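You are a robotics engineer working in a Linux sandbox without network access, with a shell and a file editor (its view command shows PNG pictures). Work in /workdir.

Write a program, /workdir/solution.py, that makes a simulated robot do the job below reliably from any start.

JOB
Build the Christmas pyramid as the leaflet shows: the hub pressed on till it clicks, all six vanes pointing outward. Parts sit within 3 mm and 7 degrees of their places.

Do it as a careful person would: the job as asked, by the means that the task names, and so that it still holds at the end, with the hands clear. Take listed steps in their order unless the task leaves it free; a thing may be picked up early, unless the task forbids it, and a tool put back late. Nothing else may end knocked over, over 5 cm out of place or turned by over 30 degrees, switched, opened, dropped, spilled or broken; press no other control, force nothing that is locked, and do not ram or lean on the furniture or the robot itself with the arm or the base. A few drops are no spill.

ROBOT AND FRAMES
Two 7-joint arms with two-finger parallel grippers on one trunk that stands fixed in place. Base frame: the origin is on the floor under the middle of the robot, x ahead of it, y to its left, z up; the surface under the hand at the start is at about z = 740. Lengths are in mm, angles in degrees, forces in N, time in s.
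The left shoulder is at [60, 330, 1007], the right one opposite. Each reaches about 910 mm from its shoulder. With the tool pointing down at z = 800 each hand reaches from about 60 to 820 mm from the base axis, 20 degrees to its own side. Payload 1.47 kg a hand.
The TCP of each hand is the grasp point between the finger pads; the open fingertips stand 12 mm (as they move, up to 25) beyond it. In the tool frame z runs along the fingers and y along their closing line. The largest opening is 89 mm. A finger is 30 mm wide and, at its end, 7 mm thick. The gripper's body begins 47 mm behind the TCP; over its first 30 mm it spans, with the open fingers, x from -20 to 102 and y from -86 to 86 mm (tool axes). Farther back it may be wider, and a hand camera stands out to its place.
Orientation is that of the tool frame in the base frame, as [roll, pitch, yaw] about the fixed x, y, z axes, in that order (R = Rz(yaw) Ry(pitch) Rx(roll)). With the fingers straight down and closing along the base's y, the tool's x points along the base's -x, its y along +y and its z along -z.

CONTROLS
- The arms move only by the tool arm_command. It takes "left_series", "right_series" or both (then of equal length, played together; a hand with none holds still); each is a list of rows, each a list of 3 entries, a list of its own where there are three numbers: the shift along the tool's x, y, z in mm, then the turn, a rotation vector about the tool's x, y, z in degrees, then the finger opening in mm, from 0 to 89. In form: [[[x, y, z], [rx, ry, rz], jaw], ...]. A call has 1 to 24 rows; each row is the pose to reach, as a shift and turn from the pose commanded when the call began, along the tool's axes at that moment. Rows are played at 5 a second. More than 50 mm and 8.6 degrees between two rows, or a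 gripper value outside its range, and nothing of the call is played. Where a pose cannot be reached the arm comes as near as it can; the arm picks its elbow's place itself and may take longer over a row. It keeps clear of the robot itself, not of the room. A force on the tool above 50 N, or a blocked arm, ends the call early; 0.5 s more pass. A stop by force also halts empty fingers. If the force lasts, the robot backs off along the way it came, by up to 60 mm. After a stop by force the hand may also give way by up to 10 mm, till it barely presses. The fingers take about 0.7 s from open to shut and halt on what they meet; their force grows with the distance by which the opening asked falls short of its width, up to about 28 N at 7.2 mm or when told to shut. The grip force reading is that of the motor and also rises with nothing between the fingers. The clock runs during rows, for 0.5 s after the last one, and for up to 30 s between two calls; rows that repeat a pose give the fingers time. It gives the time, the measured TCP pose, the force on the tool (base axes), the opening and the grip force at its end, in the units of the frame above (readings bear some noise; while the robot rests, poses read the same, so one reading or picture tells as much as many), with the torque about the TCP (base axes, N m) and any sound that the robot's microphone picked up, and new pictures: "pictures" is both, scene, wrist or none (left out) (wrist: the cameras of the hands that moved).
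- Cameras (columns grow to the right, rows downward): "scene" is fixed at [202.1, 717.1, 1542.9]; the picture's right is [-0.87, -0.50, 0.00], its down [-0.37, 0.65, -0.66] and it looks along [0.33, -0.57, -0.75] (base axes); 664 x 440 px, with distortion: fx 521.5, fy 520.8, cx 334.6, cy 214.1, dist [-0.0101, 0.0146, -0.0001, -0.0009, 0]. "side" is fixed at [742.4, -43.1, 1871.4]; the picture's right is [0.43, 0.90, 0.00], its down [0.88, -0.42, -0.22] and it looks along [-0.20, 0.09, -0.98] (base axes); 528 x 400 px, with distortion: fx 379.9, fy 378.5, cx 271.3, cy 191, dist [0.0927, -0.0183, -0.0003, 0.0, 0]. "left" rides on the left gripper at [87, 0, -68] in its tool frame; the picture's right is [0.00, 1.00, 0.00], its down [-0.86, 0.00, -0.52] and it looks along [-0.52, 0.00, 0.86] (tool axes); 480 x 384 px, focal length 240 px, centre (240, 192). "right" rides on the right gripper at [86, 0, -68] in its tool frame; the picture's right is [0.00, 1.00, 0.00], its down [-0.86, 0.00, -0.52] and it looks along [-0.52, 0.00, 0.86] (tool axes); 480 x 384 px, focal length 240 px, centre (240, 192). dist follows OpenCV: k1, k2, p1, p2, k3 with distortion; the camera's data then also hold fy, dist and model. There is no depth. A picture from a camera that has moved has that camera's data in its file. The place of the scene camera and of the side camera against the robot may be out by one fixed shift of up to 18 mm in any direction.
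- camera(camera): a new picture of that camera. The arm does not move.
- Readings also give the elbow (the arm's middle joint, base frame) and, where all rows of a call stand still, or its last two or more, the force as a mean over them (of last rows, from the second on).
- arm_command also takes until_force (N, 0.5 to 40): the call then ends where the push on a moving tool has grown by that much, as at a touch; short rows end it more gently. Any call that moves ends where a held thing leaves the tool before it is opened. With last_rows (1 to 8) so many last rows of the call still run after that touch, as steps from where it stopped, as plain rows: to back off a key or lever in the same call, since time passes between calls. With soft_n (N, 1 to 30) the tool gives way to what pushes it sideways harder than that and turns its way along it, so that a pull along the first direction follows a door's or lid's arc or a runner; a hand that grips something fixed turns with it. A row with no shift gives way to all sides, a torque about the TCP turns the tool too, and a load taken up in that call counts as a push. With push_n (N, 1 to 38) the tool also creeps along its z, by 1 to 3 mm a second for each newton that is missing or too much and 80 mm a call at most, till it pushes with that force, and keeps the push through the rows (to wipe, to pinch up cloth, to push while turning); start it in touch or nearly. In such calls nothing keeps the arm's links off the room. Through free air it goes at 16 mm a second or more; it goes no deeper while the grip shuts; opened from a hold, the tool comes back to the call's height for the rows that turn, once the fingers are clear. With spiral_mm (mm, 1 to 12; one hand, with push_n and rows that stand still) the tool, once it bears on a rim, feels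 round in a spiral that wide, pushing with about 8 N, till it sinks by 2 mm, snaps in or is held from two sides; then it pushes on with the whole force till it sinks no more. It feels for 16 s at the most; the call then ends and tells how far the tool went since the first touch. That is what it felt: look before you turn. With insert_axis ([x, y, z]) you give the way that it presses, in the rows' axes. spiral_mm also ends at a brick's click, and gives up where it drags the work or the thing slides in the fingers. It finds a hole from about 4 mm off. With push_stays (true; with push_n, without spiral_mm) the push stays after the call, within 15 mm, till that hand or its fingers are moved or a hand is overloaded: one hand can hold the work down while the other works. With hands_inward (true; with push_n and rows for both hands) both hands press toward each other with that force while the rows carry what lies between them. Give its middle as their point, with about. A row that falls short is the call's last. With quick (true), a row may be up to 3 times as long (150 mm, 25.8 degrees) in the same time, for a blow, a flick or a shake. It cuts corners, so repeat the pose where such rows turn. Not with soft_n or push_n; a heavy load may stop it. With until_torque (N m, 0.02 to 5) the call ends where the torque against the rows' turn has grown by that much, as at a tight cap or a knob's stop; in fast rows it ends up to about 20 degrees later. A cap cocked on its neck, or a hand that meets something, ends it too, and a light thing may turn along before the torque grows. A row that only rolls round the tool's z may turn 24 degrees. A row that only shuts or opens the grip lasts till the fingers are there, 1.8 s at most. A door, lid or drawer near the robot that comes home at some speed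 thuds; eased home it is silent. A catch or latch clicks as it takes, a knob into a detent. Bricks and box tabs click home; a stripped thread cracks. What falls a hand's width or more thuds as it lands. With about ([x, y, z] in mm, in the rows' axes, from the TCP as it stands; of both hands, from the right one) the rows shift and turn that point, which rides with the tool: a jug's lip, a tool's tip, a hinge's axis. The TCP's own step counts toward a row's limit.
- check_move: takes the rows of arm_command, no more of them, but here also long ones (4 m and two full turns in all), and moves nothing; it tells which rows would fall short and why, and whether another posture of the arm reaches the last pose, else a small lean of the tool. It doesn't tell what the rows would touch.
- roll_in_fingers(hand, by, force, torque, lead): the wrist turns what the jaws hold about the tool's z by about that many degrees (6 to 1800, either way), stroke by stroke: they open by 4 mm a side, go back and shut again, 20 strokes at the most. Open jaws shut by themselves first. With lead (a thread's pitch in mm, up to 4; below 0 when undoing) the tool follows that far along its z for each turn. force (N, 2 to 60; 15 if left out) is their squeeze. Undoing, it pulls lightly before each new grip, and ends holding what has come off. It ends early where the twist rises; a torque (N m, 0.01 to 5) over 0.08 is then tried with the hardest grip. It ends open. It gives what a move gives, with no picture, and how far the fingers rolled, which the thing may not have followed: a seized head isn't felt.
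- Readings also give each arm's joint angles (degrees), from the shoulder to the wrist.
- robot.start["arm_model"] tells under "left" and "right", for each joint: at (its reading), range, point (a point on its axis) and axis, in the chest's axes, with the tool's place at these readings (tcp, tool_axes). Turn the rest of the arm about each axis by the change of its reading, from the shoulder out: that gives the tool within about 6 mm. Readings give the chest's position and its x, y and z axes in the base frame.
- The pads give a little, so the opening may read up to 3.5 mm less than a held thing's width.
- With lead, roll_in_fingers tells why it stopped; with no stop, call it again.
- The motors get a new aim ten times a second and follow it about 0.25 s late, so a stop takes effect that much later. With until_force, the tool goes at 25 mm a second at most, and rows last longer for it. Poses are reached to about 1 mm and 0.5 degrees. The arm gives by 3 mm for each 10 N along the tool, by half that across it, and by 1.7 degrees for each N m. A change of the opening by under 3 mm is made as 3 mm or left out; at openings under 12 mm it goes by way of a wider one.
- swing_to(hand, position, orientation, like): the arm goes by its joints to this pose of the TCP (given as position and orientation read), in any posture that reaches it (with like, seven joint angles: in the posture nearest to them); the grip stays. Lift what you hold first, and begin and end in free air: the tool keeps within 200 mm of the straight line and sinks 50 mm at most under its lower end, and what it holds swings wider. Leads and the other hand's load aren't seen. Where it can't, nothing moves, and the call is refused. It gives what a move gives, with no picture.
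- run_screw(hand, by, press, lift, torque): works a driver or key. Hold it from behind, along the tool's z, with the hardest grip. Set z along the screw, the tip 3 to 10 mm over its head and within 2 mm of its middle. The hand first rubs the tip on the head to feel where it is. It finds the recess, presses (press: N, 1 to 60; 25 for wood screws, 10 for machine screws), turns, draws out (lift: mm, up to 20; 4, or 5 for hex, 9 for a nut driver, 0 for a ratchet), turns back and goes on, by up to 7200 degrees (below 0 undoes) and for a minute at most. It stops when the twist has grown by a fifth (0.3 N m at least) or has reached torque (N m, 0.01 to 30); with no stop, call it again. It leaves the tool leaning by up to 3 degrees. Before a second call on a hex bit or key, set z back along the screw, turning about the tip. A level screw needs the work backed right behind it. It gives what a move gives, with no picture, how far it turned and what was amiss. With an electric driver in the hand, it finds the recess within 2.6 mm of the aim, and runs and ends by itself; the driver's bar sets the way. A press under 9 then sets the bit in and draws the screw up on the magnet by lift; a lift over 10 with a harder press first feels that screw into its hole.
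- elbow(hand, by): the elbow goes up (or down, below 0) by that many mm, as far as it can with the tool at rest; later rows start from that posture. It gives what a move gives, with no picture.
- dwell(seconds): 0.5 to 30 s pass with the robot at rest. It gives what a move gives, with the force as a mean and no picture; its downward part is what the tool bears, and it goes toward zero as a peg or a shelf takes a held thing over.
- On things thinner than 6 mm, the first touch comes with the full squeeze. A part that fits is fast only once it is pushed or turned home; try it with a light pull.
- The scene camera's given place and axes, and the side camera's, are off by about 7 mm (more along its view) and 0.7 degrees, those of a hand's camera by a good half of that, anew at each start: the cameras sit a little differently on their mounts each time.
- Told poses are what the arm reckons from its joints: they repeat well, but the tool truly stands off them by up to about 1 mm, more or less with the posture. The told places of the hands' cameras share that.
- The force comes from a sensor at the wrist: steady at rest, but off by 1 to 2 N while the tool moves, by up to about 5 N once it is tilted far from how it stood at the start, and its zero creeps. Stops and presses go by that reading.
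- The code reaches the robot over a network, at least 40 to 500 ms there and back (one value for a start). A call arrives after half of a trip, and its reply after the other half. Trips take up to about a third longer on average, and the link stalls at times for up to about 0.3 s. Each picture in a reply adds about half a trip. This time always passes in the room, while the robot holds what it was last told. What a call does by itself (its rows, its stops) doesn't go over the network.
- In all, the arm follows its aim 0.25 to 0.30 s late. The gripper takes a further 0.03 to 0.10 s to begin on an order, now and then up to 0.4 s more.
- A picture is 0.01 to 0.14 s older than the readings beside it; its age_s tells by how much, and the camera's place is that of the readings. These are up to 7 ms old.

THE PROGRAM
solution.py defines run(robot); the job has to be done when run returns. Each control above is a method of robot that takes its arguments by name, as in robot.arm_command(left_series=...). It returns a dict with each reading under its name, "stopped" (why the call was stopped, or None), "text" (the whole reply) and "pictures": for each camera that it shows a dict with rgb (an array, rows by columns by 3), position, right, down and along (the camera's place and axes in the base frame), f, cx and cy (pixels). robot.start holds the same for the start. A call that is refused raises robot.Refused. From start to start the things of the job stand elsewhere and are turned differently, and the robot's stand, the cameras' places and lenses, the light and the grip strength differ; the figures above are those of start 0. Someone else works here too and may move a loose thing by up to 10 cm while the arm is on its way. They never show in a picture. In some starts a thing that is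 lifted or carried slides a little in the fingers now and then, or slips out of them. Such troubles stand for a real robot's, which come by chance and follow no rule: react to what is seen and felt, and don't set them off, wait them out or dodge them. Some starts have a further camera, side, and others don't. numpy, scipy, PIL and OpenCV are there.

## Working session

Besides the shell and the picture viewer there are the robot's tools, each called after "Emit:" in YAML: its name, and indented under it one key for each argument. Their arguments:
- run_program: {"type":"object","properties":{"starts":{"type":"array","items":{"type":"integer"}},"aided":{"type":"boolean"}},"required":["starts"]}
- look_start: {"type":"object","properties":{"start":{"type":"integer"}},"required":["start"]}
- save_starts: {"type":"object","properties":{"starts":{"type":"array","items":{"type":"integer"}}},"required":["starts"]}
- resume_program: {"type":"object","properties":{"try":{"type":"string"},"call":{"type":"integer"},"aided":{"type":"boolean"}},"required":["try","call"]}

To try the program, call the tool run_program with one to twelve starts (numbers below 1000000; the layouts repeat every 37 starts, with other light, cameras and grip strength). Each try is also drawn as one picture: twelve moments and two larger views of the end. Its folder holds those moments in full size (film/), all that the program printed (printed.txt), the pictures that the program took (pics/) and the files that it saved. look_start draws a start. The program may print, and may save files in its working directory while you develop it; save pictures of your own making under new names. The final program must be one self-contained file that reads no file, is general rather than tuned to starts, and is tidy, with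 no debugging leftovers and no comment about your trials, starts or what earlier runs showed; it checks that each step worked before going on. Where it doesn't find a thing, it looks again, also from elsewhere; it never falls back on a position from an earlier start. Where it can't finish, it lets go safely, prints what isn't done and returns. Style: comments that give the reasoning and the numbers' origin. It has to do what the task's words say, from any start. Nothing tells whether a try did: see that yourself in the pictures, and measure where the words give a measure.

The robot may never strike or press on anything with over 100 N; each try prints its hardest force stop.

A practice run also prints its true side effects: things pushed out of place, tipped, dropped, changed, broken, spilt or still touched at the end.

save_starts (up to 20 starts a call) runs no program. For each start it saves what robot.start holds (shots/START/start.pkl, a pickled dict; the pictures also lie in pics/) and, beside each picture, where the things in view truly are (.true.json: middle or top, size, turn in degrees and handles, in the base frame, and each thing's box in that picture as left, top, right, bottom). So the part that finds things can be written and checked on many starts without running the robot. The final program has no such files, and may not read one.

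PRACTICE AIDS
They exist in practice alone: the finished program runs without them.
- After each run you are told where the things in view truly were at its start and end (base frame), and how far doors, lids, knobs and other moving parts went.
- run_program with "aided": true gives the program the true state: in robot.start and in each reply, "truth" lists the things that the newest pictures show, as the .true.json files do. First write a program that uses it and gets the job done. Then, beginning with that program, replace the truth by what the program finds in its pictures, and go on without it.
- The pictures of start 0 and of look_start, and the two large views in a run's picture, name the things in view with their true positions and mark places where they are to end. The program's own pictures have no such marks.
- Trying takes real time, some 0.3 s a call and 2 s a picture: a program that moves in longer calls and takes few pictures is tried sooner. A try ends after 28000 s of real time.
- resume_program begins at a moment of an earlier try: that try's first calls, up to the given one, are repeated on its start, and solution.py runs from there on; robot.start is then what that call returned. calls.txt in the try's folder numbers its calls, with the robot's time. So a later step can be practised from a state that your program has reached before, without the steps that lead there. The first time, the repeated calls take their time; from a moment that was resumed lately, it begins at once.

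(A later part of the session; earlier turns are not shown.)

Emit:
run_program:
  starts: [186,223,194,195,196,197,198,199,200,201,202,203]

```text
start 186: the program ran to its end; ended at 1567 s after 1197 calls; force stops 0; side effects: none; picture: runs/036_start186/film.png
truly, at the start (base frame, mm): pyramid base middle [716.0, -42.0, 760.0], turned -102.0 degrees; platter spindle middle [882.0, 252.0, 833.0], turned 71.0 degrees; little fir middle [606.0, 352.0, 770.0], turned 153.0 degrees; little fir middle [522.0, 164.0, 770.0], turned -160.0 degrees; little fir middle [746.0, 352.0, 770.0], turned -63.0 degrees; turned post middle [723.0, 210.0, 822.0], turned -90.0 degrees; turned post middle [723.0, 150.0, 822.0], turned -90.0 degrees; red bridge bar middle [562.0, -3.0, 748.0], turned -93.0 degrees; red candle middle [613.0, 270.0, 781.0], turned -90.0 degrees; red candle middle [613.0, 210.0, 781.0], turned -90.0 degrees; red candle middle [613.0, 150.0, 781.0], turned -90.0 degrees; red candle middle [668.0, 270.0, 781.0], turned -90.0 degrees; wooden vane middle [872.0, -44.0, 749.0], turned 83.0 degrees; wooden vane middle [758.0, -205.0, 759.0], turned -166.0 degrees; wooden vane middle [914.0, -381.0, 749.0], turned -91.0 degrees; wooden vane middle [703.0, -387.0, 768.0], turned -90.0 degrees
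truly, at the end (base frame, mm): pyramid base middle [638.0, -60.0, 760.0], turned -115.0 degrees; platter spindle middle [638.0, -60.0, 839.0], turned 66.0 degrees; little fir middle [612.0, -79.0, 801.0], turned 144.0 degrees; little fir middle [668.0, -73.0, 801.0], turned 144.0 degrees; little fir middle [635.0, -27.0, 801.0], turned -27.0 degrees; turned post middle [670.0, 7.0, 824.0], turned -72.0 degrees; turned post middle [607.0, -127.0, 824.0], turned -82.0 degrees; red bridge bar middle [639.0, -60.0, 892.0], turned -115.0 degrees; red candle middle [607.0, 25.0, 802.0], turned -154.0 degrees; red candle middle [669.0, -145.0, 802.0], turned -59.0 degrees; red candle middle [723.0, -29.0, 802.0], turned -41.0 degrees; red candle middle [553.0, -91.0, 802.0], turned -122.0 degrees; wooden vane middle [599.0, -12.0, 956.0], turned 130.0 degrees; wooden vane middle [617.0, -117.0, 956.0], turned -110.0 degrees; wooden vane middle [578.0, -70.0, 956.0], turned -170.0 degrees; wooden vane middle [698.0, -49.0, 956.0], turned 10.0 degrees
Trying again: the hub has slid in the fingers.
The pyramid is built.

start 223: the program ran to its end; ended at 1792 s after 1298 calls; force stops 0; side effects: none; picture: runs/036_start223/film.png
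truly, at the start (base frame, mm): pyramid base middle [716.0, -42.0, 760.0], turned -102.0 degrees; platter spindle middle [882.0, 252.0, 833.0], turned 71.0 degrees; little fir middle [606.0, 352.0, 770.0], turned 153.0 degrees; little fir middle [522.0, 164.0, 770.0], turned -160.0 degrees; little fir middle [746.0, 352.0, 770.0], turned -63.0 degrees; turned post middle [723.0, 210.0, 822.0], turned -90.0 degrees; turned post middle [723.0, 150.0, 822.0], turned -90.0 degrees; red bridge bar middle [562.0, -3.0, 748.0], turned -93.0 degrees; red candle middle [613.0, 270.0, 781.0], turned -90.0 degrees; red candle middle [613.0, 210.0, 781.0], turned -90.0 degrees; red candle middle [613.0, 150.0, 781.0], turned -90.0 degrees; red candle middle [668.0, 270.0, 781.0], turned -90.0 degrees; wooden vane middle [872.0, -44.0, 749.0], turned 83.0 degrees; wooden vane middle [758.0, -205.0, 759.0], turned -166.0 degrees; wooden vane middle [914.0, -381.0, 749.0], turned -91.0 degrees; wooden vane middle [703.0, -387.0, 768.0], turned -90.0 degrees
truly, at the end (base frame, mm): pyramid base middle [636.0, -38.0, 760.0], turned -97.0 degrees; platter spindle middle [636.0, -38.0, 839.0], turned 82.0 degrees; little fir middle [616.0, -64.0, 801.0], turned 158.0 degrees; little fir middle [669.0, -42.0, 801.0], turned 162.0 degrees; little fir middle [624.0, -7.0, 801.0], turned -20.0 degrees; turned post middle [645.0, 36.0, 824.0], turned -53.0 degrees; turned post middle [628.0, -111.0, 824.0], turned -63.0 degrees; red bridge bar middle [636.0, -38.0, 892.0], turned -96.0 degrees; red candle middle [707.0, 18.0, 802.0], turned -60.0 degrees; red candle middle [693.0, -109.0, 802.0], turned -10.0 degrees; red candle middle [580.0, 33.0, 802.0], turned -96.0 degrees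; red candle middle [566.0, -94.0, 802.0], turned -44.0 degrees; wooden vane middle [589.0, 2.0, 956.0], turned 140.0 degrees; wooden vane middle [626.0, -98.0, 956.0], turned -100.0 degrees; wooden vane middle [578.0, -58.0, 956.0], turned -160.0 degrees; wooden vane middle [694.0, -17.0, 956.0], turned 20.0 degrees
Trying again: the candle has slid in the fingers.
Trying again: the candle has slid in the fingers.
Trying again: the hub is not where it was.
The pyramid is built.

start 194: the program ran to its end; ended at 1482 s after 1111 calls; force stops 0; side effects: none; picture: runs/036_start194/film.png
truly, at the start (base frame, mm): pyramid base middle [485.0, 157.0, 760.0], turned -7.0 degrees; platter spindle middle [583.0, 531.0, 833.0], turned -68.0 degrees; little fir middle [352.0, 454.0, 770.0], turned -156.0 degrees; little fir middle [351.0, 346.0, 770.0], turned -116.0 degrees; little fir middle [654.0, 212.0, 770.0], turned -59.0 degrees; turned post middle [546.0, 410.0, 822.0], turned -81.0 degrees; turned post middle [556.0, 351.0, 822.0], turned -81.0 degrees; red bridge bar middle [330.0, 128.0, 748.0], turned 79.0 degrees; red candle middle [428.0, 452.0, 781.0], turned -81.0 degrees; red candle middle [438.0, 392.0, 781.0], turned -81.0 degrees; red candle middle [447.0, 333.0, 781.0], turned -81.0 degrees; red candle middle [482.0, 460.0, 781.0], turned -81.0 degrees; wooden vane middle [690.0, 100.0, 749.0], turned 85.0 degrees; wooden vane middle [379.0, -214.0, 749.0], turned 149.0 degrees; wooden vane middle [479.0, -97.0, 760.0], turned -33.0 degrees; wooden vane middle [434.0, -298.0, 749.0], turned 76.0 degrees
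truly, at the end (base frame, mm): pyramid base middle [485.0, 157.0, 760.0], turned -7.0 degrees; platter spindle middle [485.0, 157.0, 839.0], turned -71.0 degrees; little fir middle [491.0, 189.0, 801.0], turned -96.0 degrees; little fir middle [454.0, 146.0, 801.0], turned -140.0 degrees; little fir middle [510.0, 135.0, 801.0], turned -27.0 degrees; turned post middle [558.0, 148.0, 824.0], turned -124.0 degrees; turned post middle [412.0, 165.0, 824.0], turned -120.0 degrees; red bridge bar middle [485.0, 157.0, 892.0], turned -6.0 degrees; red candle middle [414.0, 100.0, 802.0], turned 151.0 degrees; red candle middle [429.0, 228.0, 802.0], turned -24.0 degrees; red candle middle [541.0, 86.0, 802.0], turned -170.0 degrees; red candle middle [556.0, 213.0, 802.0], turned -116.0 degrees; wooden vane middle [464.0, 214.0, 956.0], turned 111.0 degrees; wooden vane middle [524.0, 204.0, 956.0], turned 51.0 degrees; wooden vane middle [546.0, 147.0, 956.0], turned -9.0 degrees; wooden vane middle [425.0, 167.0, 956.0], turned 171.0 degrees
The pyramid is built.

start 195: the program ran to its end; ended at 1481 s after 1042 calls; force stops 0; side effects: none; picture: runs/036_start195/film.png
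truly, at the start (base frame, mm): pyramid base middle [560.0, 43.0, 760.0], turned 89.0 degrees; platter spindle middle [595.0, 427.0, 833.0], turned 113.0 degrees; little fir middle [408.0, 417.0, 770.0], turned 95.0 degrees; little fir middle [357.0, 142.0, 770.0], turned -138.0 degrees; little fir middle [719.0, 164.0, 770.0], turned -123.0 degrees; turned post middle [527.0, 284.0, 822.0], turned -88.0 degrees; turned post middle [529.0, 224.0, 822.0], turned -88.0 degrees; red bridge bar middle [409.0, -4.0, 748.0], turned -107.0 degrees; red candle middle [415.0, 340.0, 781.0], turned -88.0 degrees; red candle middle [417.0, 280.0, 781.0], turned -88.0 degrees; red candle middle [419.0, 220.0, 781.0], turned -88.0 degrees; red candle middle [470.0, 342.0, 781.0], turned -88.0 degrees; wooden vane middle [477.0, -229.0, 760.0], turned -37.0 degrees; wooden vane middle [814.0, -355.0, 749.0], turned -23.0 degrees; wooden vane middle [697.0, 33.0, 749.0], turned 104.0 degrees; wooden vane middle [362.0, -281.0, 749.0], turned -58.0 degrees
truly, at the end (base frame, mm): pyramid base middle [561.0, 43.0, 760.0], turned 89.0 degrees; platter spindle middle [561.0, 43.0, 839.0], turned -29.0 degrees; little fir middle [544.0, 72.0, 801.0], turned -160.0 degrees; little fir middle [593.0, 43.0, 801.0], turned 111.0 degrees; little fir middle [545.0, 15.0, 801.0], turned -90.0 degrees; turned post middle [561.0, 117.0, 824.0], turned -87.0 degrees; turned post middle [560.0, -31.0, 824.0], turned -111.0 degrees; red bridge bar middle [561.0, 43.0, 892.0], turned -90.0 degrees; red candle middle [496.0, -20.0, 802.0], turned -158.0 degrees; red candle middle [497.0, 108.0, 802.0], turned 118.0 degrees; red candle middle [624.0, -22.0, 802.0], turned -116.0 degrees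; red candle middle [625.0, 106.0, 802.0], turned -109.0 degrees; wooden vane middle [614.0, 75.0, 956.0], turned 31.0 degrees; wooden vane middle [508.0, 12.0, 956.0], turned -149.0 degrees; wooden vane middle [560.0, 105.0, 956.0], turned 90.0 degrees; wooden vane middle [508.0, 73.0, 956.0], turned 150.0 degrees
Trying again: the spindle is not where it was.
The pyramid is built.

start 196: the program ran to its end; ended at 1552 s after 1062 calls; force stops 0; side effects: none; picture: runs/036_start196/film.png
truly, at the start (base frame, mm): pyramid base middle [530.0, 46.0, 760.0], turned -90.0 degrees; platter spindle middle [579.0, 449.0, 833.0], turned -36.0 degrees; little fir middle [396.0, 185.0, 770.0], turned 3.0 degrees; little fir middle [307.0, 379.0, 770.0], turned -14.0 degrees; little fir middle [279.0, 299.0, 751.0], turned -95.0 degrees; turned post middle [485.0, 335.0, 822.0], turned -98.0 degrees; turned post middle [477.0, 276.0, 822.0], turned -98.0 degrees; red bridge bar middle [329.0, 10.0, 748.0], turned 80.0 degrees; red candle middle [384.0, 409.0, 781.0], turned -98.0 degrees; red candle middle [376.0, 350.0, 781.0], turned -98.0 degrees; red candle middle [368.0, 290.0, 781.0], turned -98.0 degrees; red candle middle [439.0, 402.0, 781.0], turned -98.0 degrees; wooden vane middle [428.0, -109.0, 759.0], turned 36.0 degrees; wooden vane middle [605.0, 192.0, 749.0], turned 4.0 degrees; wooden vane middle [618.0, -95.0, 749.0], turned -30.0 degrees; wooden vane middle [353.0, -340.0, 749.0], turned -54.0 degrees
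truly, at the end (base frame, mm): pyramid base middle [530.0, 46.0, 760.0], turned -90.0 degrees; platter spindle middle [530.0, 46.0, 839.0], turned -33.0 degrees; little fir middle [563.0, 44.0, 801.0], turned 67.0 degrees; little fir middle [515.0, 75.0, 801.0], turned -126.0 degrees; little fir middle [512.0, 18.0, 801.0], turned -156.0 degrees; turned post middle [530.0, 120.0, 824.0], turned -117.0 degrees; turned post middle [530.0, -28.0, 824.0], turned -142.0 degrees; red bridge bar middle [531.0, 46.0, 892.0], turned 90.0 degrees; red candle middle [466.0, 109.0, 802.0], turned 141.0 degrees; red candle middle [466.0, -18.0, 802.0], turned 130.0 degrees; red candle middle [594.0, 110.0, 802.0], turned -46.0 degrees; red candle middle [594.0, -18.0, 802.0], turned -50.0 degrees; wooden vane middle [585.0, 73.0, 956.0], turned 26.0 degrees; wooden vane middle [475.0, 18.0, 956.0], turned -154.0 degrees; wooden vane middle [479.0, 80.0, 956.0], turned 146.0 degrees; wooden vane middle [535.0, 107.0, 956.0], turned 86.0 degrees
The pyramid is built.

start 197: the program ran to its end; ended at 1810 s after 1065 calls; force stops 0; side effects: none; picture: runs/036_start197/film.png
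truly, at the start (base frame, mm): pyramid base middle [552.0, 125.0, 760.0], turned 3.0 degrees; platter spindle middle [660.0, 360.0, 838.0], turned -90.0 degrees; little fir middle [610.0, 502.0, 770.0], turned 36.0 degrees; little fir middle [705.0, 68.0, 770.0], turned -91.0 degrees; little fir middle [589.0, 247.0, 770.0], turned 91.0 degrees; turned post middle [573.0, 360.0, 822.0], turned -90.0 degrees; turned post middle [573.0, 300.0, 822.0], turned -90.0 degrees; red bridge bar middle [418.0, 157.0, 748.0], turned -93.0 degrees; red candle middle [463.0, 420.0, 781.0], turned -90.0 degrees; red candle middle [463.0, 360.0, 781.0], turned -90.0 degrees; red candle middle [463.0, 300.0, 781.0], turned -90.0 degrees; red candle middle [518.0, 420.0, 781.0], turned -90.0 degrees; wooden vane middle [847.0, -178.0, 749.0], turned -103.0 degrees; wooden vane middle [595.0, -19.0, 749.0], turned -46.0 degrees; wooden vane middle [711.0, -53.0, 760.0], turned -166.0 degrees; wooden vane middle [553.0, -237.0, 768.0], turned -90.0 degrees
truly, at the end (base frame, mm): pyramid base middle [552.0, 125.0, 760.0], turned 3.0 degrees; platter spindle middle [552.0, 125.0, 839.0], turned -117.0 degrees; little fir middle [523.0, 140.0, 801.0], turned -46.0 degrees; little fir middle [554.0, 92.0, 801.0], turned -34.0 degrees; little fir middle [579.0, 143.0, 801.0], turned 177.0 degrees; turned post middle [478.0, 122.0, 824.0], turned -120.0 degrees; turned post middle [626.0, 129.0, 824.0], turned -85.0 degrees; red bridge bar middle [553.0, 125.0, 892.0], turned 3.0 degrees; red candle middle [485.0, 187.0, 802.0], turned -24.0 degrees; red candle middle [491.0, 58.0, 802.0], turned 175.0 degrees; red candle middle [613.0, 192.0, 802.0], turned -31.0 degrees; red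 candle middle [619.0, 65.0, 802.0], turned 159.0 degrees; wooden vane middle [517.0, 174.0, 956.0], turned 126.0 degrees; wooden vane middle [492.0, 118.0, 956.0], turned -174.0 degrees; wooden vane middle [528.0, 69.0, 956.0], turned -114.0 degrees; wooden vane middle [614.0, 130.0, 956.0], turned 6.0 degrees
The pyramid is built.

start 198: the program ran to its end; ended at 1781 s after 1093 calls; force stops 0; side effects: none; picture: runs/036_start198/film.png
truly, at the start (base frame, mm): pyramid base middle [565.0, -132.0, 760.0], turned -87.0 degrees; platter spindle middle [528.0, 302.0, 833.0], turned -100.0 degrees; little fir middle [466.0, 34.0, 770.0], turned -52.0 degrees; little fir middle [336.0, 67.0, 770.0], turned -13.0 degrees; little fir middle [569.0, 21.0, 770.0], turned -137.0 degrees; turned post middle [523.0, 160.0, 822.0], turned -90.0 degrees; turned post middle [523.0, 100.0, 822.0], turned -90.0 degrees; red bridge bar middle [391.0, -65.0, 748.0], turned -87.0 degrees; red candle middle [413.0, 220.0, 781.0], turned -90.0 degrees; red candle middle [413.0, 160.0, 781.0], turned -90.0 degrees; red candle middle [413.0, 100.0, 781.0], turned -90.0 degrees; red candle middle [468.0, 220.0, 781.0], turned -90.0 degrees; wooden vane middle [450.0, -378.0, 749.0], turned -87.0 degrees; wooden vane middle [699.0, -334.0, 750.0], turned 84.0 degrees; wooden vane middle [551.0, -518.0, 760.0], turned 72.0 degrees; wooden vane middle [593.0, -295.0, 760.0], turned -121.0 degrees
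truly, at the end (base frame, mm): pyramid base middle [565.0, -132.0, 760.0], turned -87.0 degrees; platter spindle middle [565.0, -132.0, 839.0], turned 93.0 degrees; little fir middle [547.0, -105.0, 801.0], turned 113.0 degrees; little fir middle [550.0, -161.0, 801.0], turned -82.0 degrees; little fir middle [597.0, -130.0, 801.0], turned -136.0 degrees; turned post middle [562.0, -58.0, 824.0], turned -75.0 degrees; turned post middle [569.0, -206.0, 824.0], turned -98.0 degrees; red bridge bar middle [565.0, -132.0, 892.0], turned -87.0 degrees; red candle middle [504.0, -199.0, 802.0], turned 154.0 degrees; red candle middle [632.0, -193.0, 802.0], turned -48.0 degrees; red candle middle [626.0, -65.0, 802.0], turned -131.0 degrees; red candle middle [498.0, -71.0, 802.0], turned 143.0 degrees; wooden vane middle [506.0, -114.0, 956.0], turned 163.0 degrees; wooden vane middle [519.0, -173.0, 956.0], turned -137.0 degrees; wooden vane middle [623.0, -149.0, 956.0], turned -17.0 degrees; wooden vane middle [609.0, -90.0, 956.0], turned 43.0 degrees
The pyramid is built.

start 199: the program ran to its end; ended at 1828 s after 1044 calls; force stops 0; side effects: none; picture: runs/036_start199/film.png
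truly, at the start (base frame, mm): pyramid base middle [531.0, 39.0, 760.0], turned -89.0 degrees; platter spindle middle [623.0, 230.0, 833.0], turned 176.0 degrees; little fir middle [696.0, 36.0, 770.0], turned -138.0 degrees; little fir middle [522.0, 193.0, 770.0], turned -124.0 degrees; little fir middle [735.0, 217.0, 770.0], turned 36.0 degrees; turned post middle [539.0, 326.0, 822.0], turned -90.0 degrees; turned post middle [539.0, 266.0, 822.0], turned -90.0 degrees; red bridge bar middle [328.0, 98.0, 748.0], turned 95.0 degrees; red candle middle [429.0, 386.0, 781.0], turned -90.0 degrees; red candle middle [429.0, 326.0, 781.0], turned -90.0 degrees; red candle middle [429.0, 266.0, 781.0], turned -90.0 degrees; red candle middle [484.0, 386.0, 781.0], turned -90.0 degrees; wooden vane middle [690.0, -294.0, 750.0], turned 61.0 degrees; wooden vane middle [384.0, 71.0, 749.0], turned 76.0 degrees; wooden vane middle [678.0, -114.0, 760.0], turned 151.0 degrees; wooden vane middle [389.0, -245.0, 749.0], turned 165.0 degrees
truly, at the end (base frame, mm): pyramid base middle [531.0, 39.0, 760.0], turned -89.0 degrees; platter spindle middle [531.0, 39.0, 839.0], turned -150.0 degrees; little fir middle [514.0, 68.0, 801.0], turned -156.0 degrees; little fir middle [563.0, 40.0, 801.0], turned -40.0 degrees; little fir middle [514.0, 11.0, 801.0], turned 5.0 degrees; turned post middle [530.0, 114.0, 824.0], turned -106.0 degrees; turned post middle [532.0, -35.0, 824.0], turned -116.0 degrees; red bridge bar middle [531.0, 39.0, 892.0], turned 91.0 degrees; red candle middle [466.0, 103.0, 802.0], turned 124.0 degrees; red candle middle [468.0, -25.0, 802.0], turned 143.0 degrees; red candle middle [596.0, -24.0, 802.0], turned 73.0 degrees; red candle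 middle [594.0, 104.0, 802.0], turned -143.0 degrees; wooden vane middle [532.0, -22.0, 956.0], turned -89.0 degrees; wooden vane middle [478.0, 8.0, 956.0], turned -149.0 degrees; wooden vane middle [583.0, 71.0, 956.0], turned 31.0 degrees; wooden vane middle [530.0, 101.0, 956.0], turned 91.0 degrees
The pyramid is built.

start 200: the program ran to its end; ended at 1900 s after 967 calls; force stops 0; side effects: pyramid vane is still touched; picture: runs/036_start200/film.png
truly, at the start (base frame, mm): pyramid base middle [673.0, 74.0, 760.0], turned -91.0 degrees; platter spindle middle [749.0, 376.0, 833.0], turned -150.0 degrees; little fir middle [439.0, 146.0, 770.0], turned 100.0 degrees; little fir middle [768.0, 206.0, 770.0], turned 121.0 degrees; little fir middle [552.0, 179.0, 770.0], turned 80.0 degrees; turned post middle [604.0, 331.0, 822.0], turned -91.0 degrees; turned post middle [602.0, 271.0, 822.0], turned -91.0 degrees; red bridge bar middle [492.0, 14.0, 748.0], turned -46.0 degrees; red candle middle [495.0, 393.0, 781.0], turned -91.0 degrees; red candle middle [494.0, 333.0, 781.0], turned -91.0 degrees; red candle middle [492.0, 273.0, 781.0], turned -91.0 degrees; red candle middle [550.0, 392.0, 781.0], turned -91.0 degrees; wooden vane middle [612.0, -116.0, 760.0], turned -117.0 degrees; wooden vane middle [475.0, -273.0, 749.0], turned -70.0 degrees; wooden vane middle [800.0, -100.0, 749.0], turned -84.0 degrees; wooden vane middle [878.0, -292.0, 749.0], turned -162.0 degrees
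truly, at the end (base frame, mm): pyramid base middle [673.0, 74.0, 760.0], turned -91.0 degrees; platter spindle middle [674.0, 75.0, 839.0], turned -151.0 degrees; little fir middle [706.0, 74.0, 801.0], turned -144.0 degrees; little fir middle [658.0, 103.0, 801.0], turned 84.0 degrees; little fir middle [656.0, 47.0, 801.0], turned -17.0 degrees; turned post middle [672.0, 0.0, 824.0], turned 177.0 degrees; turned post middle [674.0, 148.0, 824.0], turned -116.0 degrees; red bridge bar middle [673.0, 74.0, 892.0], turned -91.0 degrees; red candle middle [610.0, 139.0, 802.0], turned -160.0 degrees; red candle middle [609.0, 11.0, 802.0], turned -141.0 degrees; red candle middle [737.0, 10.0, 802.0], turned -103.0 degrees; red candle middle [737.0, 138.0, 802.0], turned -7.0 degrees; wooden vane middle [727.0, 44.0, 956.0], turned -30.0 degrees; wooden vane middle [413.0, -476.0, 1107.0], turned 157.0 degrees; wooden vane middle [800.0, -100.0, 749.0], turned -84.0 degrees; wooden vane middle [878.0, -292.0, 749.0], turned -162.0 degrees
Trying again: the right arm finds no clear way.
Trying again: the right arm finds no clear way.
Trying again: the right arm finds no clear way.
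Trying again: the right arm finds no clear way.
Trying again: the right arm finds no clear way.
Trying again: the right arm finds no clear way.
Trying again: the right arm finds no clear way.
Trying again: the right arm finds no clear way.
Trying again: the right arm finds no clear way.
Trying again: the right arm finds no clear way.
Trying again: the right arm finds no clear way.
Trying again: the right arm finds no clear way.
Trying again: the right arm finds no clear way.
Trying again: the right arm finds no clear way.
Trying again: the right arm finds no clear way.
Trying again: the right arm finds no clear way.
Trying again: the right arm finds no clear way.
Trying again: the right arm finds no clear way.
Trying again: the right arm finds no clear way.
Trying again: the right arm finds no clear way.
Trying again: the right arm finds no clear way.
Trying again: the right arm finds no clear way.
Trying again: the right arm finds no clear way.
Trying again: the right arm finds no clear way.
Trying again: the right arm finds no clear way.
Trying again: the right arm finds no clear way.
Trying again: the right arm finds no clear way.
Trying again: the right arm finds no clear way.
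Trying again: the right arm finds no clear way.
Trying again: the right arm finds no clear way.
Trying again: the right arm finds no clear way.
Trying again: the right arm finds no clear way.
Trying again: the right arm finds no clear way.
Trying again: the right arm finds no clear way.
Trying again: the right arm finds no clear way.
Trying again: the right arm finds no clear way.
Trying again: the right arm finds no clear way.
Trying again: the right arm finds no clear way.
Trying again: the right arm finds no clear way.
Trying again: the right arm finds no clear way.
Trying again: the right arm finds no clear way.
Trying again: the right arm finds no clear way.
Not done: vane

start 201: the program ran to its end; ended at 1588 s after 1177 calls; force stops 0; side effects: none; picture: runs/036_start201/film.png
truly, at the start (base frame, mm): pyramid base middle [648.0, -58.0, 760.0], turned -86.0 degrees; platter spindle middle [670.0, 369.0, 833.0], turned 133.0 degrees; little fir middle [520.0, 54.0, 751.0], turned -177.0 degrees; little fir middle [553.0, 394.0, 770.0], turned 114.0 degrees; little fir middle [688.0, 79.0, 770.0], turned -86.0 degrees; turned post middle [619.0, 199.0, 822.0], turned -89.0 degrees; turned post middle [621.0, 139.0, 822.0], turned -89.0 degrees; red bridge bar middle [461.0, -3.0, 748.0], turned -83.0 degrees; red candle middle [508.0, 257.0, 781.0], turned -89.0 degrees; red candle middle [509.0, 197.0, 781.0], turned -89.0 degrees; red candle middle [511.0, 137.0, 781.0], turned -89.0 degrees; red candle middle [563.0, 258.0, 781.0], turned -89.0 degrees; wooden vane middle [635.0, -216.0, 749.0], turned -37.0 degrees; wooden vane middle [485.0, -367.0, 749.0], turned 162.0 degrees; wooden vane middle [810.0, 39.0, 749.0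], turned 89.0 degrees; wooden vane middle [581.0, -504.0, 759.0], turned 110.0 degrees
truly, at the end (base frame, mm): pyramid base middle [648.0, -58.0, 760.0], turned -86.0 degrees; platter spindle middle [648.0, -58.0, 839.0], turned 93.0 degrees; little fir middle [630.0, -30.0, 801.0], turned 113.0 degrees; little fir middle [634.0, -87.0, 801.0], turned -112.0 degrees; little fir middle [681.0, -56.0, 801.0], turned -15.0 degrees; turned post middle [643.0, 16.0, 824.0], turned -103.0 degrees; turned post middle [654.0, -132.0, 824.0], turned -142.0 degrees; red bridge bar middle [649.0, -58.0, 892.0], turned -86.0 degrees; red candle middle [708.0, 11.0, 802.0], turned -82.0 degrees; red candle middle [580.0, 1.0, 802.0], turned -151.0 degrees; red candle middle [717.0, -117.0, 802.0], turned 125.0 degrees; red candle middle [590.0, -127.0, 802.0], turned 86.0 degrees; wooden vane middle [596.0, -89.0, 956.0], turned -149.0 degrees; wooden vane middle [701.0, -26.0, 956.0], turned 31.0 degrees; wooden vane middle [650.0, -119.0, 956.0], turned -89.0 degrees; wooden vane middle [702.0, -87.0, 956.0], turned -29.0 degrees
The pyramid is built.

start 202: the program ran to its end; ended at 1729 s after 1081 calls; force stops 0; side effects: none; picture: runs/036_start202/film.png
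truly, at the start (base frame, mm): pyramid base middle [639.0, -103.0, 760.0], turned -92.0 degrees; platter spindle middle [774.0, 213.0, 833.0], turned 117.0 degrees; little fir middle [642.0, 364.0, 770.0], turned 114.0 degrees; little fir middle [702.0, 336.0, 770.0], turned 15.0 degrees; little fir middle [785.0, 63.0, 770.0], turned 15.0 degrees; turned post middle [619.0, 166.0, 822.0], turned -91.0 degrees; turned post middle [617.0, 106.0, 822.0], turned -91.0 degrees; red bridge bar middle [442.0, -69.0, 748.0], turned -109.0 degrees; red candle middle [510.0, 228.0, 781.0], turned -91.0 degrees; red candle middle [509.0, 168.0, 781.0], turned -91.0 degrees; red candle middle [507.0, 108.0, 781.0], turned -91.0 degrees; red candle middle [565.0, 227.0, 781.0], turned -91.0 degrees; wooden vane middle [625.0, -353.0, 768.0], turned -86.0 degrees; wooden vane middle [690.0, -349.0, 768.0], turned -86.0 degrees; wooden vane middle [815.0, -453.0, 749.0], turned -107.0 degrees; wooden vane middle [557.0, -488.0, 749.0], turned -94.0 degrees
truly, at the end (base frame, mm): pyramid base middle [639.0, -103.0, 760.0], turned -92.0 degrees; platter spindle middle [639.0, -103.0, 839.0], turned 86.0 degrees; little fir middle [625.0, -73.0, 801.0], turned 97.0 degrees; little fir middle [621.0, -130.0, 801.0], turned 15.0 degrees; little fir middle [672.0, -105.0, 801.0], turned 96.0 degrees; turned post middle [637.0, -176.0, 824.0], turned -47.0 degrees; turned post middle [641.0, -28.0, 824.0], turned -28.0 degrees; red bridge bar middle [640.0, -102.0, 892.0], turned -92.0 degrees; red candle middle [577.0, -37.0, 802.0], turned 123.0 degrees; red candle middle [705.0, -40.0, 802.0], turned -6.0 degrees; red candle middle [701.0, -169.0, 802.0], turned -135.0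 degrees; red candle middle [573.0, -165.0, 802.0], turned 95.0 degrees; wooden vane middle [643.0, -41.0, 956.0], turned 87.0 degrees; wooden vane middle [690.0, -136.0, 956.0], turned -33.0 degrees; wooden vane middle [584.0, -130.0, 956.0], turned -153.0 degrees; wooden vane middle [588.0, -68.0, 956.0], turned 147.0 degrees
The pyramid is built.

start 203: the program ran to its end; ended at 1537 s after 1081 calls; force stops 0; side effects: none; picture: runs/036_start203/film.png
truly, at the start (base frame, mm): pyramid base middle [678.0, 76.0, 760.0], turned 109.0 degrees; platter spindle middle [772.0, 274.0, 833.0], turned -171.0 degrees; little fir middle [577.0, 452.0, 770.0], turned 102.0 degrees; little fir middle [445.0, 431.0, 770.0], turned -35.0 degrees; little fir middle [443.0, 175.0, 770.0], turned 146.0 degrees; turned post middle [623.0, 310.0, 822.0], turned -90.0 degrees; turned post middle [623.0, 250.0, 822.0], turned -90.0 degrees; red bridge bar middle [493.0, 2.0, 748.0], turned -69.0 degrees; red candle middle [513.0, 370.0, 781.0], turned -90.0 degrees; red candle middle [513.0, 310.0, 781.0], turned -90.0 degrees; red candle middle [513.0, 250.0, 781.0], turned -90.0 degrees; red candle middle [568.0, 370.0, 781.0], turned -90.0 degrees; wooden vane middle [612.0, -74.0, 749.0], turned -7.0 degrees; wooden vane middle [885.0, -247.0, 749.0], turned -44.0 degrees; wooden vane middle [783.0, -123.0, 749.0], turned -109.0 degrees; wooden vane middle [525.0, -291.0, 750.0], turned -83.0 degrees
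truly, at the end (base frame, mm): pyramid base middle [657.0, 74.0, 760.0], turned 116.0 degrees; platter spindle middle [657.0, 74.0, 839.0], turned -122.0 degrees; little fir middle [686.0, 89.0, 801.0], turned -134.0 degrees; little fir middle [629.0, 91.0, 801.0], turned 98.0 degrees; little fir middle [656.0, 41.0, 801.0], turned 92.0 degrees; turned post middle [624.0, 140.0, 824.0], turned -105.0 degrees; turned post middle [690.0, 8.0, 824.0], turned -100.0 degrees; red bridge bar middle [657.0, 74.0, 892.0], turned -64.0 degrees; red candle middle [627.0, -11.0, 802.0], turned 95.0 degrees; red candle middle [571.0, 103.0, 802.0], turned -170.0 degrees; red candle middle [743.0, 45.0, 802.0], turned -30.0 degrees; red candle middle [686.0, 160.0, 802.0], turned -82.0 degrees; wooden vane middle [689.0, 21.0, 956.0], turned -58.0 degrees; wooden vane middle [625.0, 125.0, 956.0], turned 122.0 degrees; wooden vane middle [596.0, 72.0, 956.0], turned -178.0 degrees; wooden vane middle [628.0, 19.0, 956.0], turned -118.0 degrees
The pyramid is built.
```

```bash
cd /workdir && grep -l CRASH runs/036*/log.txt; grep -H "STRAYED\|UNSLID" runs/036*/log.txt; cut -c1-330 /tmp/fuzz_a.txt; grep -n "" runs/036_start200/log.txt | sed -n '/vane t=/,$p' | grep -v "work \[\|line_up\|lower to\|confirm\|^[0-9:]* \[" | cut -c1-170 | head -50; sed -n 86,322p src/p5_motion.py
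```

```text
runs/036_start186/log.txt:1105 STRAYED right [ -4. -49. 2. 85. 19. 5. 92.] [-75. 3. -10. -6. 96. 48. -28.]
runs/036_start223/log.txt:499 UNSLID 0.35 -> 0.64
runs/036_start223/log.txt:503 UNSLID 0.42 -> 0.50
runs/036_start223/log.txt:525 UNSLID 0.52 -> 0.65
FAKE: unreachable right [707.84 216.08 776.66]
FAKE: unreachable right [707.84 216.08 765.55]
FAKE: unreachable right [707.84 216.08 765.55]
FAKE: unreachable right [394.39  53.01 902.24]
300 L22 True [] t 2860 cpu 1115 !left arm was stopped on its way: held thing left |!right arm was stopped on its way: force |+fir[543 -61 775]|rescue fir None True [543. -61. 775.]|nudge fir left [16. 58.  0.] tilt 22 [543. -61. 775.]|+fir[566  17 751]|!right arm was stopped on its way: held thing left *3|+fir[ 530 -133  775]|re
301 L23 False ['candle', 'hub', 'vane'] t 2054 cpu 1193 slid*6|MISHAP there is no room to put the spindle down *30|!right arm was stopped on its way: held thing left *2|+fir[ 754 -165  751]|!hole |drag [-25.   0.   0.] rw20l-30t30(0.2,3.7)|+candle[564 -73 771]|rescue candle None True [564. -73. 771.]|nudge candle right [ -0. -35
302 L25 False ['spindle', 'fir', 'post', 'bar', 'candle', 'hub', 'vane'] t 12 cpu 85 MISHAP data must be finite, check for nan or inf values CRASH Tracebac*43
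303 L30 False ['spindle', 'fir', 'post', 'bar', 'candle', 'hub', 'vane'] t 12 cpu 49 MISHAP data must be finite, check for nan or inf values CRASH Tracebac*42
233:669 vane t=928 cpu 115 2.6 rw6l30t28(0.1,1.1)-rw6l30t30(0.1,1.4) [ 733. -288. 768.] tilt 2
238:684 reach_in short 0.7 [-0.2 0.1 -0.4]
239:685 pinch width 5.9 of 5.8 [-0.2 0.1 -0.4]
240:689 held merit 0.86 [-0.1 0.1 -0.1 -0.1 -0.1 0.4] width 5.9
241:689 deliver 1.5 rw6l30t28(0.0,0.0)-rw6l30t30(0.0,1.5)
242:694 rotor hub 0.92 411 [2. 0.2]
243:694 rotor spindle 0.83 303 [1.2 1.8]
244:694 host [0.93] [-0.1 -0.1 -0.1 -0. 0. -0. ] eye [-36. 206. 106.]
245:703 peeks 2
252:723 seated merit 0.90 [-0.4 0. 0.3] [ 0.1 3.9 -0. ]
253:723 vane t=1000 cpu 119 1.9 rw9l-30t13(0.2,0.2)-rw9l-30t30(0.2,1.5) [ 612. -116. 760.] tilt 43
258:736 reach_in short 0.9 [ 0.2 -0.1 0. ]
259:737 pinch width 8.8 of 8.8 [ 0.1 -0.1 0. ]
260:741 held merit 0.90 [ 0.2 0.1 -0.1 -0. -0.6 0.1] width 8.8
261:741 deliver 1.4 rw9l-30t14(0.0,0.0)-rw9l-30t30(0.0,1.4)
262:744 rotor hub 0.93 930 [0.5 0.2]
263:744 rotor spindle 0.76 227 [0.7 0.3]
264:744 host [0.95] [-0. -0.1 -0.1 -0. 0.1 0. ] eye [-73. 128. 188.]
271:768 seated merit 0.76 [ 0.1 -1.3 0.5] [-2.3 3.3 0.8]
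272:768 vane t=1067 cpu 127 4.2 lw9l-90t8(0.4,0.6)=>rw2l-30t60(1.0,0.6) [ 475. -273. 750.] tilt 86
275:779 reach_in short 0.7 [-0.6 -0.6 -0.5]
276:780 pinch width 8.8 of 8.8 [-0.7 -0.6 -0.5]
277:784 held merit 0.90 [-0.1 0.1 0.1 0.6 0.5 -0.1] width 8.8
278:784 deliver 3.3 lw9l-90t8(0.0,0.0)=>rw2l-30t60(1.0,0.8)
279:793 held merit 0.92 [ 0.1 0.2 -0.2 0.4 0.4 -0.2] width 8.8
280:797 taker sees 0.92 [ 0. 0.2 0.5 0.1 0. -0. ]
281:800 reach_in short 0.7 [-0.3 -0.2 -0.2]
282:801 pinch width 2.4 of 2.4 [-0.1 -0.1 0.1]
283:808 held merit 0.92 [-0.1 -0. -0.3 -0.1 -0.3 0. ] width 2.4
284:808 deliver 0.9 rw2l-30t92(0.0,0.0)-rw2l-30t60(0.0,0.9)
285:810 MISHAP the right arm finds no clear way
286:813 held merit 0.89 [-0.1 -0.1 -0. 0.1 0.3 0.3] width 2.4
287:813 deliver 0.8 rw2l-30t14(0.0,0.0)-rw2l-30t60(0.0,0.8)
288:814 MISHAP the right arm finds no clear way
289:816 held merit 0.90 [-0.1 -0.1 -0. 0.1 0.3 0.3] width 2.4
290:816 deliver 0.8 rw2l-30t14(0.0,0.0)-rw2l-30t60(0.0,0.8)
291:817 MISHAP the right arm finds no clear way
292:819 held merit 0.90 [-0.1 -0.1 -0. 0.1 0.3 0.3] width 2.4
293:819 deliver 0.8 rw2l-30t14(0.0,0.0)-rw2l-30t60(0.0,0.8)
294:820 MISHAP the right arm finds no clear way
295:822 held merit 0.90 [-0.1 -0.1 -0. 0.1 0.3 0.3] width 2.4
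296:822 deliver 0.8 rw2l-30t14(0.0,0.0)-rw2l-30t60(0.0,0.8)
297:823 MISHAP the right arm finds no clear way
298:825 held merit 0.90 [-0.1 -0.1 -0. 0.1 0.3 0.3] width 2.4
299:825 lay_down at [516. -20. 754.]
300:827 MISHAP the right arm finds no clear way
301:829 held merit 0.89 [-0.1 -0.2 -0. 0.1 0.3 0.3] width 2.4
302:829 lay_down at [516. -20. 754.]
303:831 MISHAP the right arm finds no clear way
304:833 held merit 0.89 [-0.1 -0.1 -0. 0.1 0.3 0.3] width 2.4
        for k in set(range(len(nodes))) - reached:
            more = spent + 60 + np.abs(nodes[k] - nodes[here]).max()
            heapq.heappush(queue, (more + (k != 1) * (60 + np.abs(nodes[k] - nodes[1]).max()), more, way + [k]))
    return None


def grown_way(chain, start, goal, home, clear):
    """Grows trees of random legs from both ends of a way, mostly homeward, till one leg joins them."""
    random, trees = np.random.default_rng(0), ([[start]], [[goal]])
    for order in (1, -1) * 300:
        mine, others = trees[::order]
        branch = mine[random.integers(len(mine))]
        step = (random.uniform(0, 0.4) * (home - branch[-1])
                + random.uniform(3, 18) * random.normal(size=7) * (1, 1, 1, 1, 2, 2, 2))
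        node = np.clip(branch[-1] + step, chain.low, chain.high)
        if clear(*(branch[-1], node)[::order]):
            mine.append(branch + [node])
            first, second = (mine[-1], min(others, key=lambda other: norm(other[-1] - node)))[::order]
            if clear(first[-1], second[-1]):
                return best_way([start, goal, *first[1:], *second[1:]], clear)
    return None


class Mover:
    """Both arms among the things: it finds clear ways for them, and places to look from."""

    def __init__(self, robot):
        self.robot = robot
        self.arms = [Arm(robot, side) for side in ('left', 'right')]
        self.things = []
        self.wall = 800.0  # until the table has been seen, the hands stay well before the leaflet
        self.keep_over = None  # while things may be anywhere, the hands stay over this height

    def other(self, arm):
        return self.arms[arm is self.arms[0]]

    def obstacles(self, *without):
        held = [arm.held for arm in self.arms]
        return Obstacles([thing for thing in self.things if thing not in (*without, *held)], self.wall)

    def barriers(self):
        """All that a travelling arm keeps off: the things, and the height that it is to stay over."""
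        return [self.obstacles()] + ([Obstacles([], np.inf, self.keep_over)] if self.keep_over else [])

    @staticmethod
    def gaps_along(arm, tools, balls, obstacles):
        """The least gap of the arm, its hand and its load at each step of a way."""
        rough = obstacles.ball_gaps(balls)
        gaps = rough[:, :-6].min(1) + 8  # the balls are some 8 mm larger than the links
        for k, tool in enumerate(tools):
            if rough[k, -6:].min() < ROOMY:
                gaps[k] = min(gaps[k], obstacles.hand_gap(tool, arm.width))
            if arm.held:
                gaps[k] = min(gaps[k], obstacles.load_gap(arm.held, tool @ arm.in_hand))
        return gaps

    def swing_is_clear(self, arm, first, last, barriers, tight):
        """Whether the arm may go from one posture to the other with all joints turning evenly.

        It keeps 15 mm off everything, but for the ends listed as `tight`; from there the gap has to open.
        """
        way = np.linspace(first, last, int(np.abs(last - first) @ (1, 1, 1, 1, .5, .5, .3) / 2.5) + 2)
        tools, balls = arm.chain.forward(way)[0], arm.chain.balls(way)
        others = self.other(arm).chain.balls(self.other(arm).joints)
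        apart_by = arm_gaps(balls, others)
        if apart_by.min() < min(ARMS_APART, apart_by[0] - 1) or at_trunk(balls)[1:].any():
            return False
        if tools[:, 2, 3].min() < tools[[0, -1], 2, 3].min() - 35:  # swing_to allows 50
            return False
        for obstacles in barriers:
            gaps, needed = self.gaps_along(arm, tools, balls, obstacles), np.full(len(way), 15.0)
            for end in tight:
                far = norm(tools[:, :3, 3] - tools[end, :3, 3])
                needed = np.min([needed, gaps[end] - 2.5 + 0.6 * far, max(gaps[end] - 2.5, 1) + 0.08 * far], 0)
            if (gaps < needed).any():
                return False
        return True

    @staticmethod
    def home(arm):
        """A posture high over the arm's own side, out of the other's way."""
        side = np.sign(arm.chain.shoulder[1])
        return arm.chain.solve(frame((400, 470 * side, 1130), heading(90 + 20 * side), 0.25 * X - Z) @ turn(180 * Z),
                               np.zeros(7))[0][0]

    def route(self, arm, goal, refused, thorough):
        """Postures that lead to the goal: straight there, or by way of higher ones at either end."""
        def raised(joints):
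            tool = arm.chain.forward([joints])[0][0]
            inward = unit((arm.chain.shoulder - tool[:3, 3]) * (1, 1, 0))
            shifts = [up * Z + back * inward for up, back in ((60, 0), (130, 15), (220, 50), (300, 110))]
            shifts += [-70 * tool[:3, 2], 50 * Z - 110 * tool[:3, 2]]
            found, costs = arm.chain.solve([pose(shift) @ tool for shift in shifts], joints, effort=8)
            # Where the arm is stretched too far to go straight up, it can still be lifted at the shoulder.
            lifted = joints - np.outer((9, 20), np.eye(7)[1])
            return [*found[np.isfinite(costs)], *lifted[lifted[:, 1] > arm.chain.low[1]]]

        def clear(first, last):
            tight = [end for end, own in ((0, first is start), (-1, last is goal)) if own]
            return (all(np.abs(np.array([first, last]) - leg).max() > 3 for leg in refused)
                    and self.swing_is_clear(arm, first, last, barriers, tight))

        start, home, barriers = arm.joints, self.home(arm), self.barriers()
        way = best_way([start, goal, *raised(start), *raised(goal), home, *raised((start + goal) / 2)], clear)
        return way or (grown_way(arm.chain, start, goal, home, clear) if thorough else None)

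    def go(self, arm, joints, goal=None, thorough=True):
        """Takes the arm to a posture. Tells whether it got there.

        A way that the robot refuses is tried in shorter parts, and then another way is.
        """
        refused = []
        for attempt in range(4):
            way = self.route(arm, joints, refused, thorough)
            if way is None:
                break
            try:
                for leg in way:
                    if not self.sweep(arm, leg, goal if leg is way[-1] else None, 3 if attempt else 1):
                        break
                else:
                    return True
            except self.robot.Refused:
                log('  refused', arm.side, np.round(arm.joints), np.round(leg))
                if attempt:
                    refused.append(np.array([arm.joints, leg]))
        return False

    @staticmethod
    def sweep(arm, joints, goal, least_parts):
        """One leg of a way, in parts. Tells whether the arm has kept to the postures asked for.

        swing_to keeps within 200 mm of the straight line, and shuns half turns. Where the wrist is
        bent backward, it only keeps to a posture that is near, and not much lower at the wrist.
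        """
        way = np.linspace(arm.joints, joints, 61)
        tools, points = arm.chain.forward(way)
        arc, degrees = tools[:, :3, 3], np.abs(joints - arm.joints).max()
        bulge = norm(arc - np.linspace(arc[0], arc[-1], 61)).max()
        short = np.maximum(degrees / 60 / 15, -np.diff(points[:, 5, 2]) / 25) * (way[1:, 5] < -5)
        parts = np.r_[0, np.cumsum(np.maximum(short, max(least_parts - 0.5, bulge / 140, degrees / 130) / 60))]
        for share in np.interp(np.linspace(0, parts[-1], int(parts[-1]) + 2), parts, np.linspace(0, 1, 61))[1:]:
            step = way[0] + share * (joints - way[0])
            arm.swing(step, goal if share == 1 else None)
            if arm.stopped:
                raise Mishap(f'the {arm.side} arm was stopped on its way: {arm.stopped}')
            if norm(np.diff(arm.chain.balls([step, arm.joints]), axis=0)).max() > 25:
                log('  STRAYED', arm.side, np.round(step), np.round(arm.joints - step))
                return False
        return True

    def travel(self, arm, joints, goal=None, others_yield=True):
        """As go; the other arm makes way if it has to."""
        if not self.go(arm, joints, goal, thorough=False):
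            if others_yield:
                self.park(self.other(arm))
            if not self.go(arm, joints, goal):
                raise Mishap(f'the {arm.side} arm finds no clear way')

    def park(self, arm):
        """Sends the arm home; if the other one bars its way, that goes first. Tells whether it moved."""
        home, other = self.home(arm), self.other(arm)
        if np.abs(arm.joints - home).max() < 10:
            return False
        return self.go(arm, home) or (self.go(other, self.home(other)) and self.go(arm, home))

    def preset(self, arm, opening):
        """Sets the opening of empty fingers. Where they might meet something on the way, the hand first goes home."""
        if arm.jaw != opening:
            obstacles = self.obstacles()
            gaps = [obstacles.hand_gap(arm.at, width) for width in np.linspace(arm.width, opening, 7)]
            if min(gaps) < min(gaps[0] - 1, 5):
                log('  preset parks', np.round(gaps))
                self.park(arm)
            arm.set_jaw(opening)

    def make_room(self, arm, postures):
        """Sends the other arm home if it is near where this one will be."""
        other = self.other(arm)
        if arm_gaps(arm.chain.balls(postures), other.chain.balls(other.joints)).min() < ARMS_APART + 10:
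            self.park(other)

    def screens_of_other(self, arm):
        other = self.other(arm)
        forearm = [(ball(radius - 10), pose(centre)) for *centre, radius in other.chain.balls(other.joints)[0, 2:-6]]
        return [*other.screens(), (HOUSING, other.at), *forearm]

    def view_of(self, arm, picture):
        cloth = cloth_colour(picture['rgb'])
        arm.cloth = arm.cloth if cloth is None else cloth
        return View(picture, arm.at, arm.mount, [*arm.screens(), *self.screens_of_other(arm)], arm.cloth)

    def snap(self, arm):
        """A picture from a hand's camera. It may be older than its readings, so the arms come to rest first."""
        for either in self.arms:
            either.settle()
        return self.view_of(arm, self.robot.camera(camera=arm.side)['pictures'][arm.side])

    def viewpoints(self, arm, eyes, target, costs, sights=None, keep_off=(), screens=(), hand_side=(0, 0, 0)):
        """Yields postures that look at the target from one of the eyes, the best first.

        `costs` rates the eyes. `sights` are points that neither the things nor the `screens` should
        hide; `keep_off` are more postures of the other arm to stay clear of; `hand_side` is where
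        the gripper had best be.
        """
        other, barriers = self.other(arm), self.barriers()
        rolls = np.arange(-180, 180, 45)
        # The gripper shows at the picture's lower edge, so the camera aims 5 degrees under the target.
        tools = np.array([frame(eye, Z + 0.01 * X, target - eye) @ turn(roll * Z) @ turn(-5 * X) @ inv(arm.mount.at)
                          for eye in eyes for roll in rolls])
        joints, total = arm.chain.solve(tools, arm.joints)
        total = total + np.repeat(costs, len(rolls)) + tools[:, :3, 0] @ hand_side
        others = other.chain.balls([other.joints, *keep_off])
        screens = [*screens, *screens_of(self.things), *self.screens_of_other(arm)]
        blocked, queue = {}, [(cost, False, k) for k, cost in enumerate(total) if np.isfinite(cost)]
        heapq.heapify(queue)
        while queue:
            cost, rated, k = heapq.heappop(queue)
            eye = k // len(rolls)
            if not rated:
                if sights is not None and eye not in blocked:
                    blocked[eye] = hidden(eyes[eye], sights + 8 * unit(eyes[eye] - sights), screens).mean()
                heapq.heappush(queue, (cost + 5 * blocked.get(eye, 0), True, k))
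                continue
            balls = arm.chain.balls(joints[k])
            if (arm_gaps(balls, others)[0] > ARMS_APART + 5
                    and all(self.gaps_along(arm, tools[k:k + 1], balls, obstacles)[0] > 16 for obstacles in barriers)):
                yield cost, joints[k], tools[k]

    def look_from(self, arm, eyes, target, costs, **wishes):
        """A picture from the best viewpoint that the arm can get to, or None."""
        best = list(itertools.islice(self.viewpoints(arm, eyes, target, costs, **wishes), 6))
        for k, (_, joints, tool) in enumerate(best + best[:1]):
            if self.go(arm, joints, tool, thorough=k == len(best)):
                return self.snap(arm)
        return None
```

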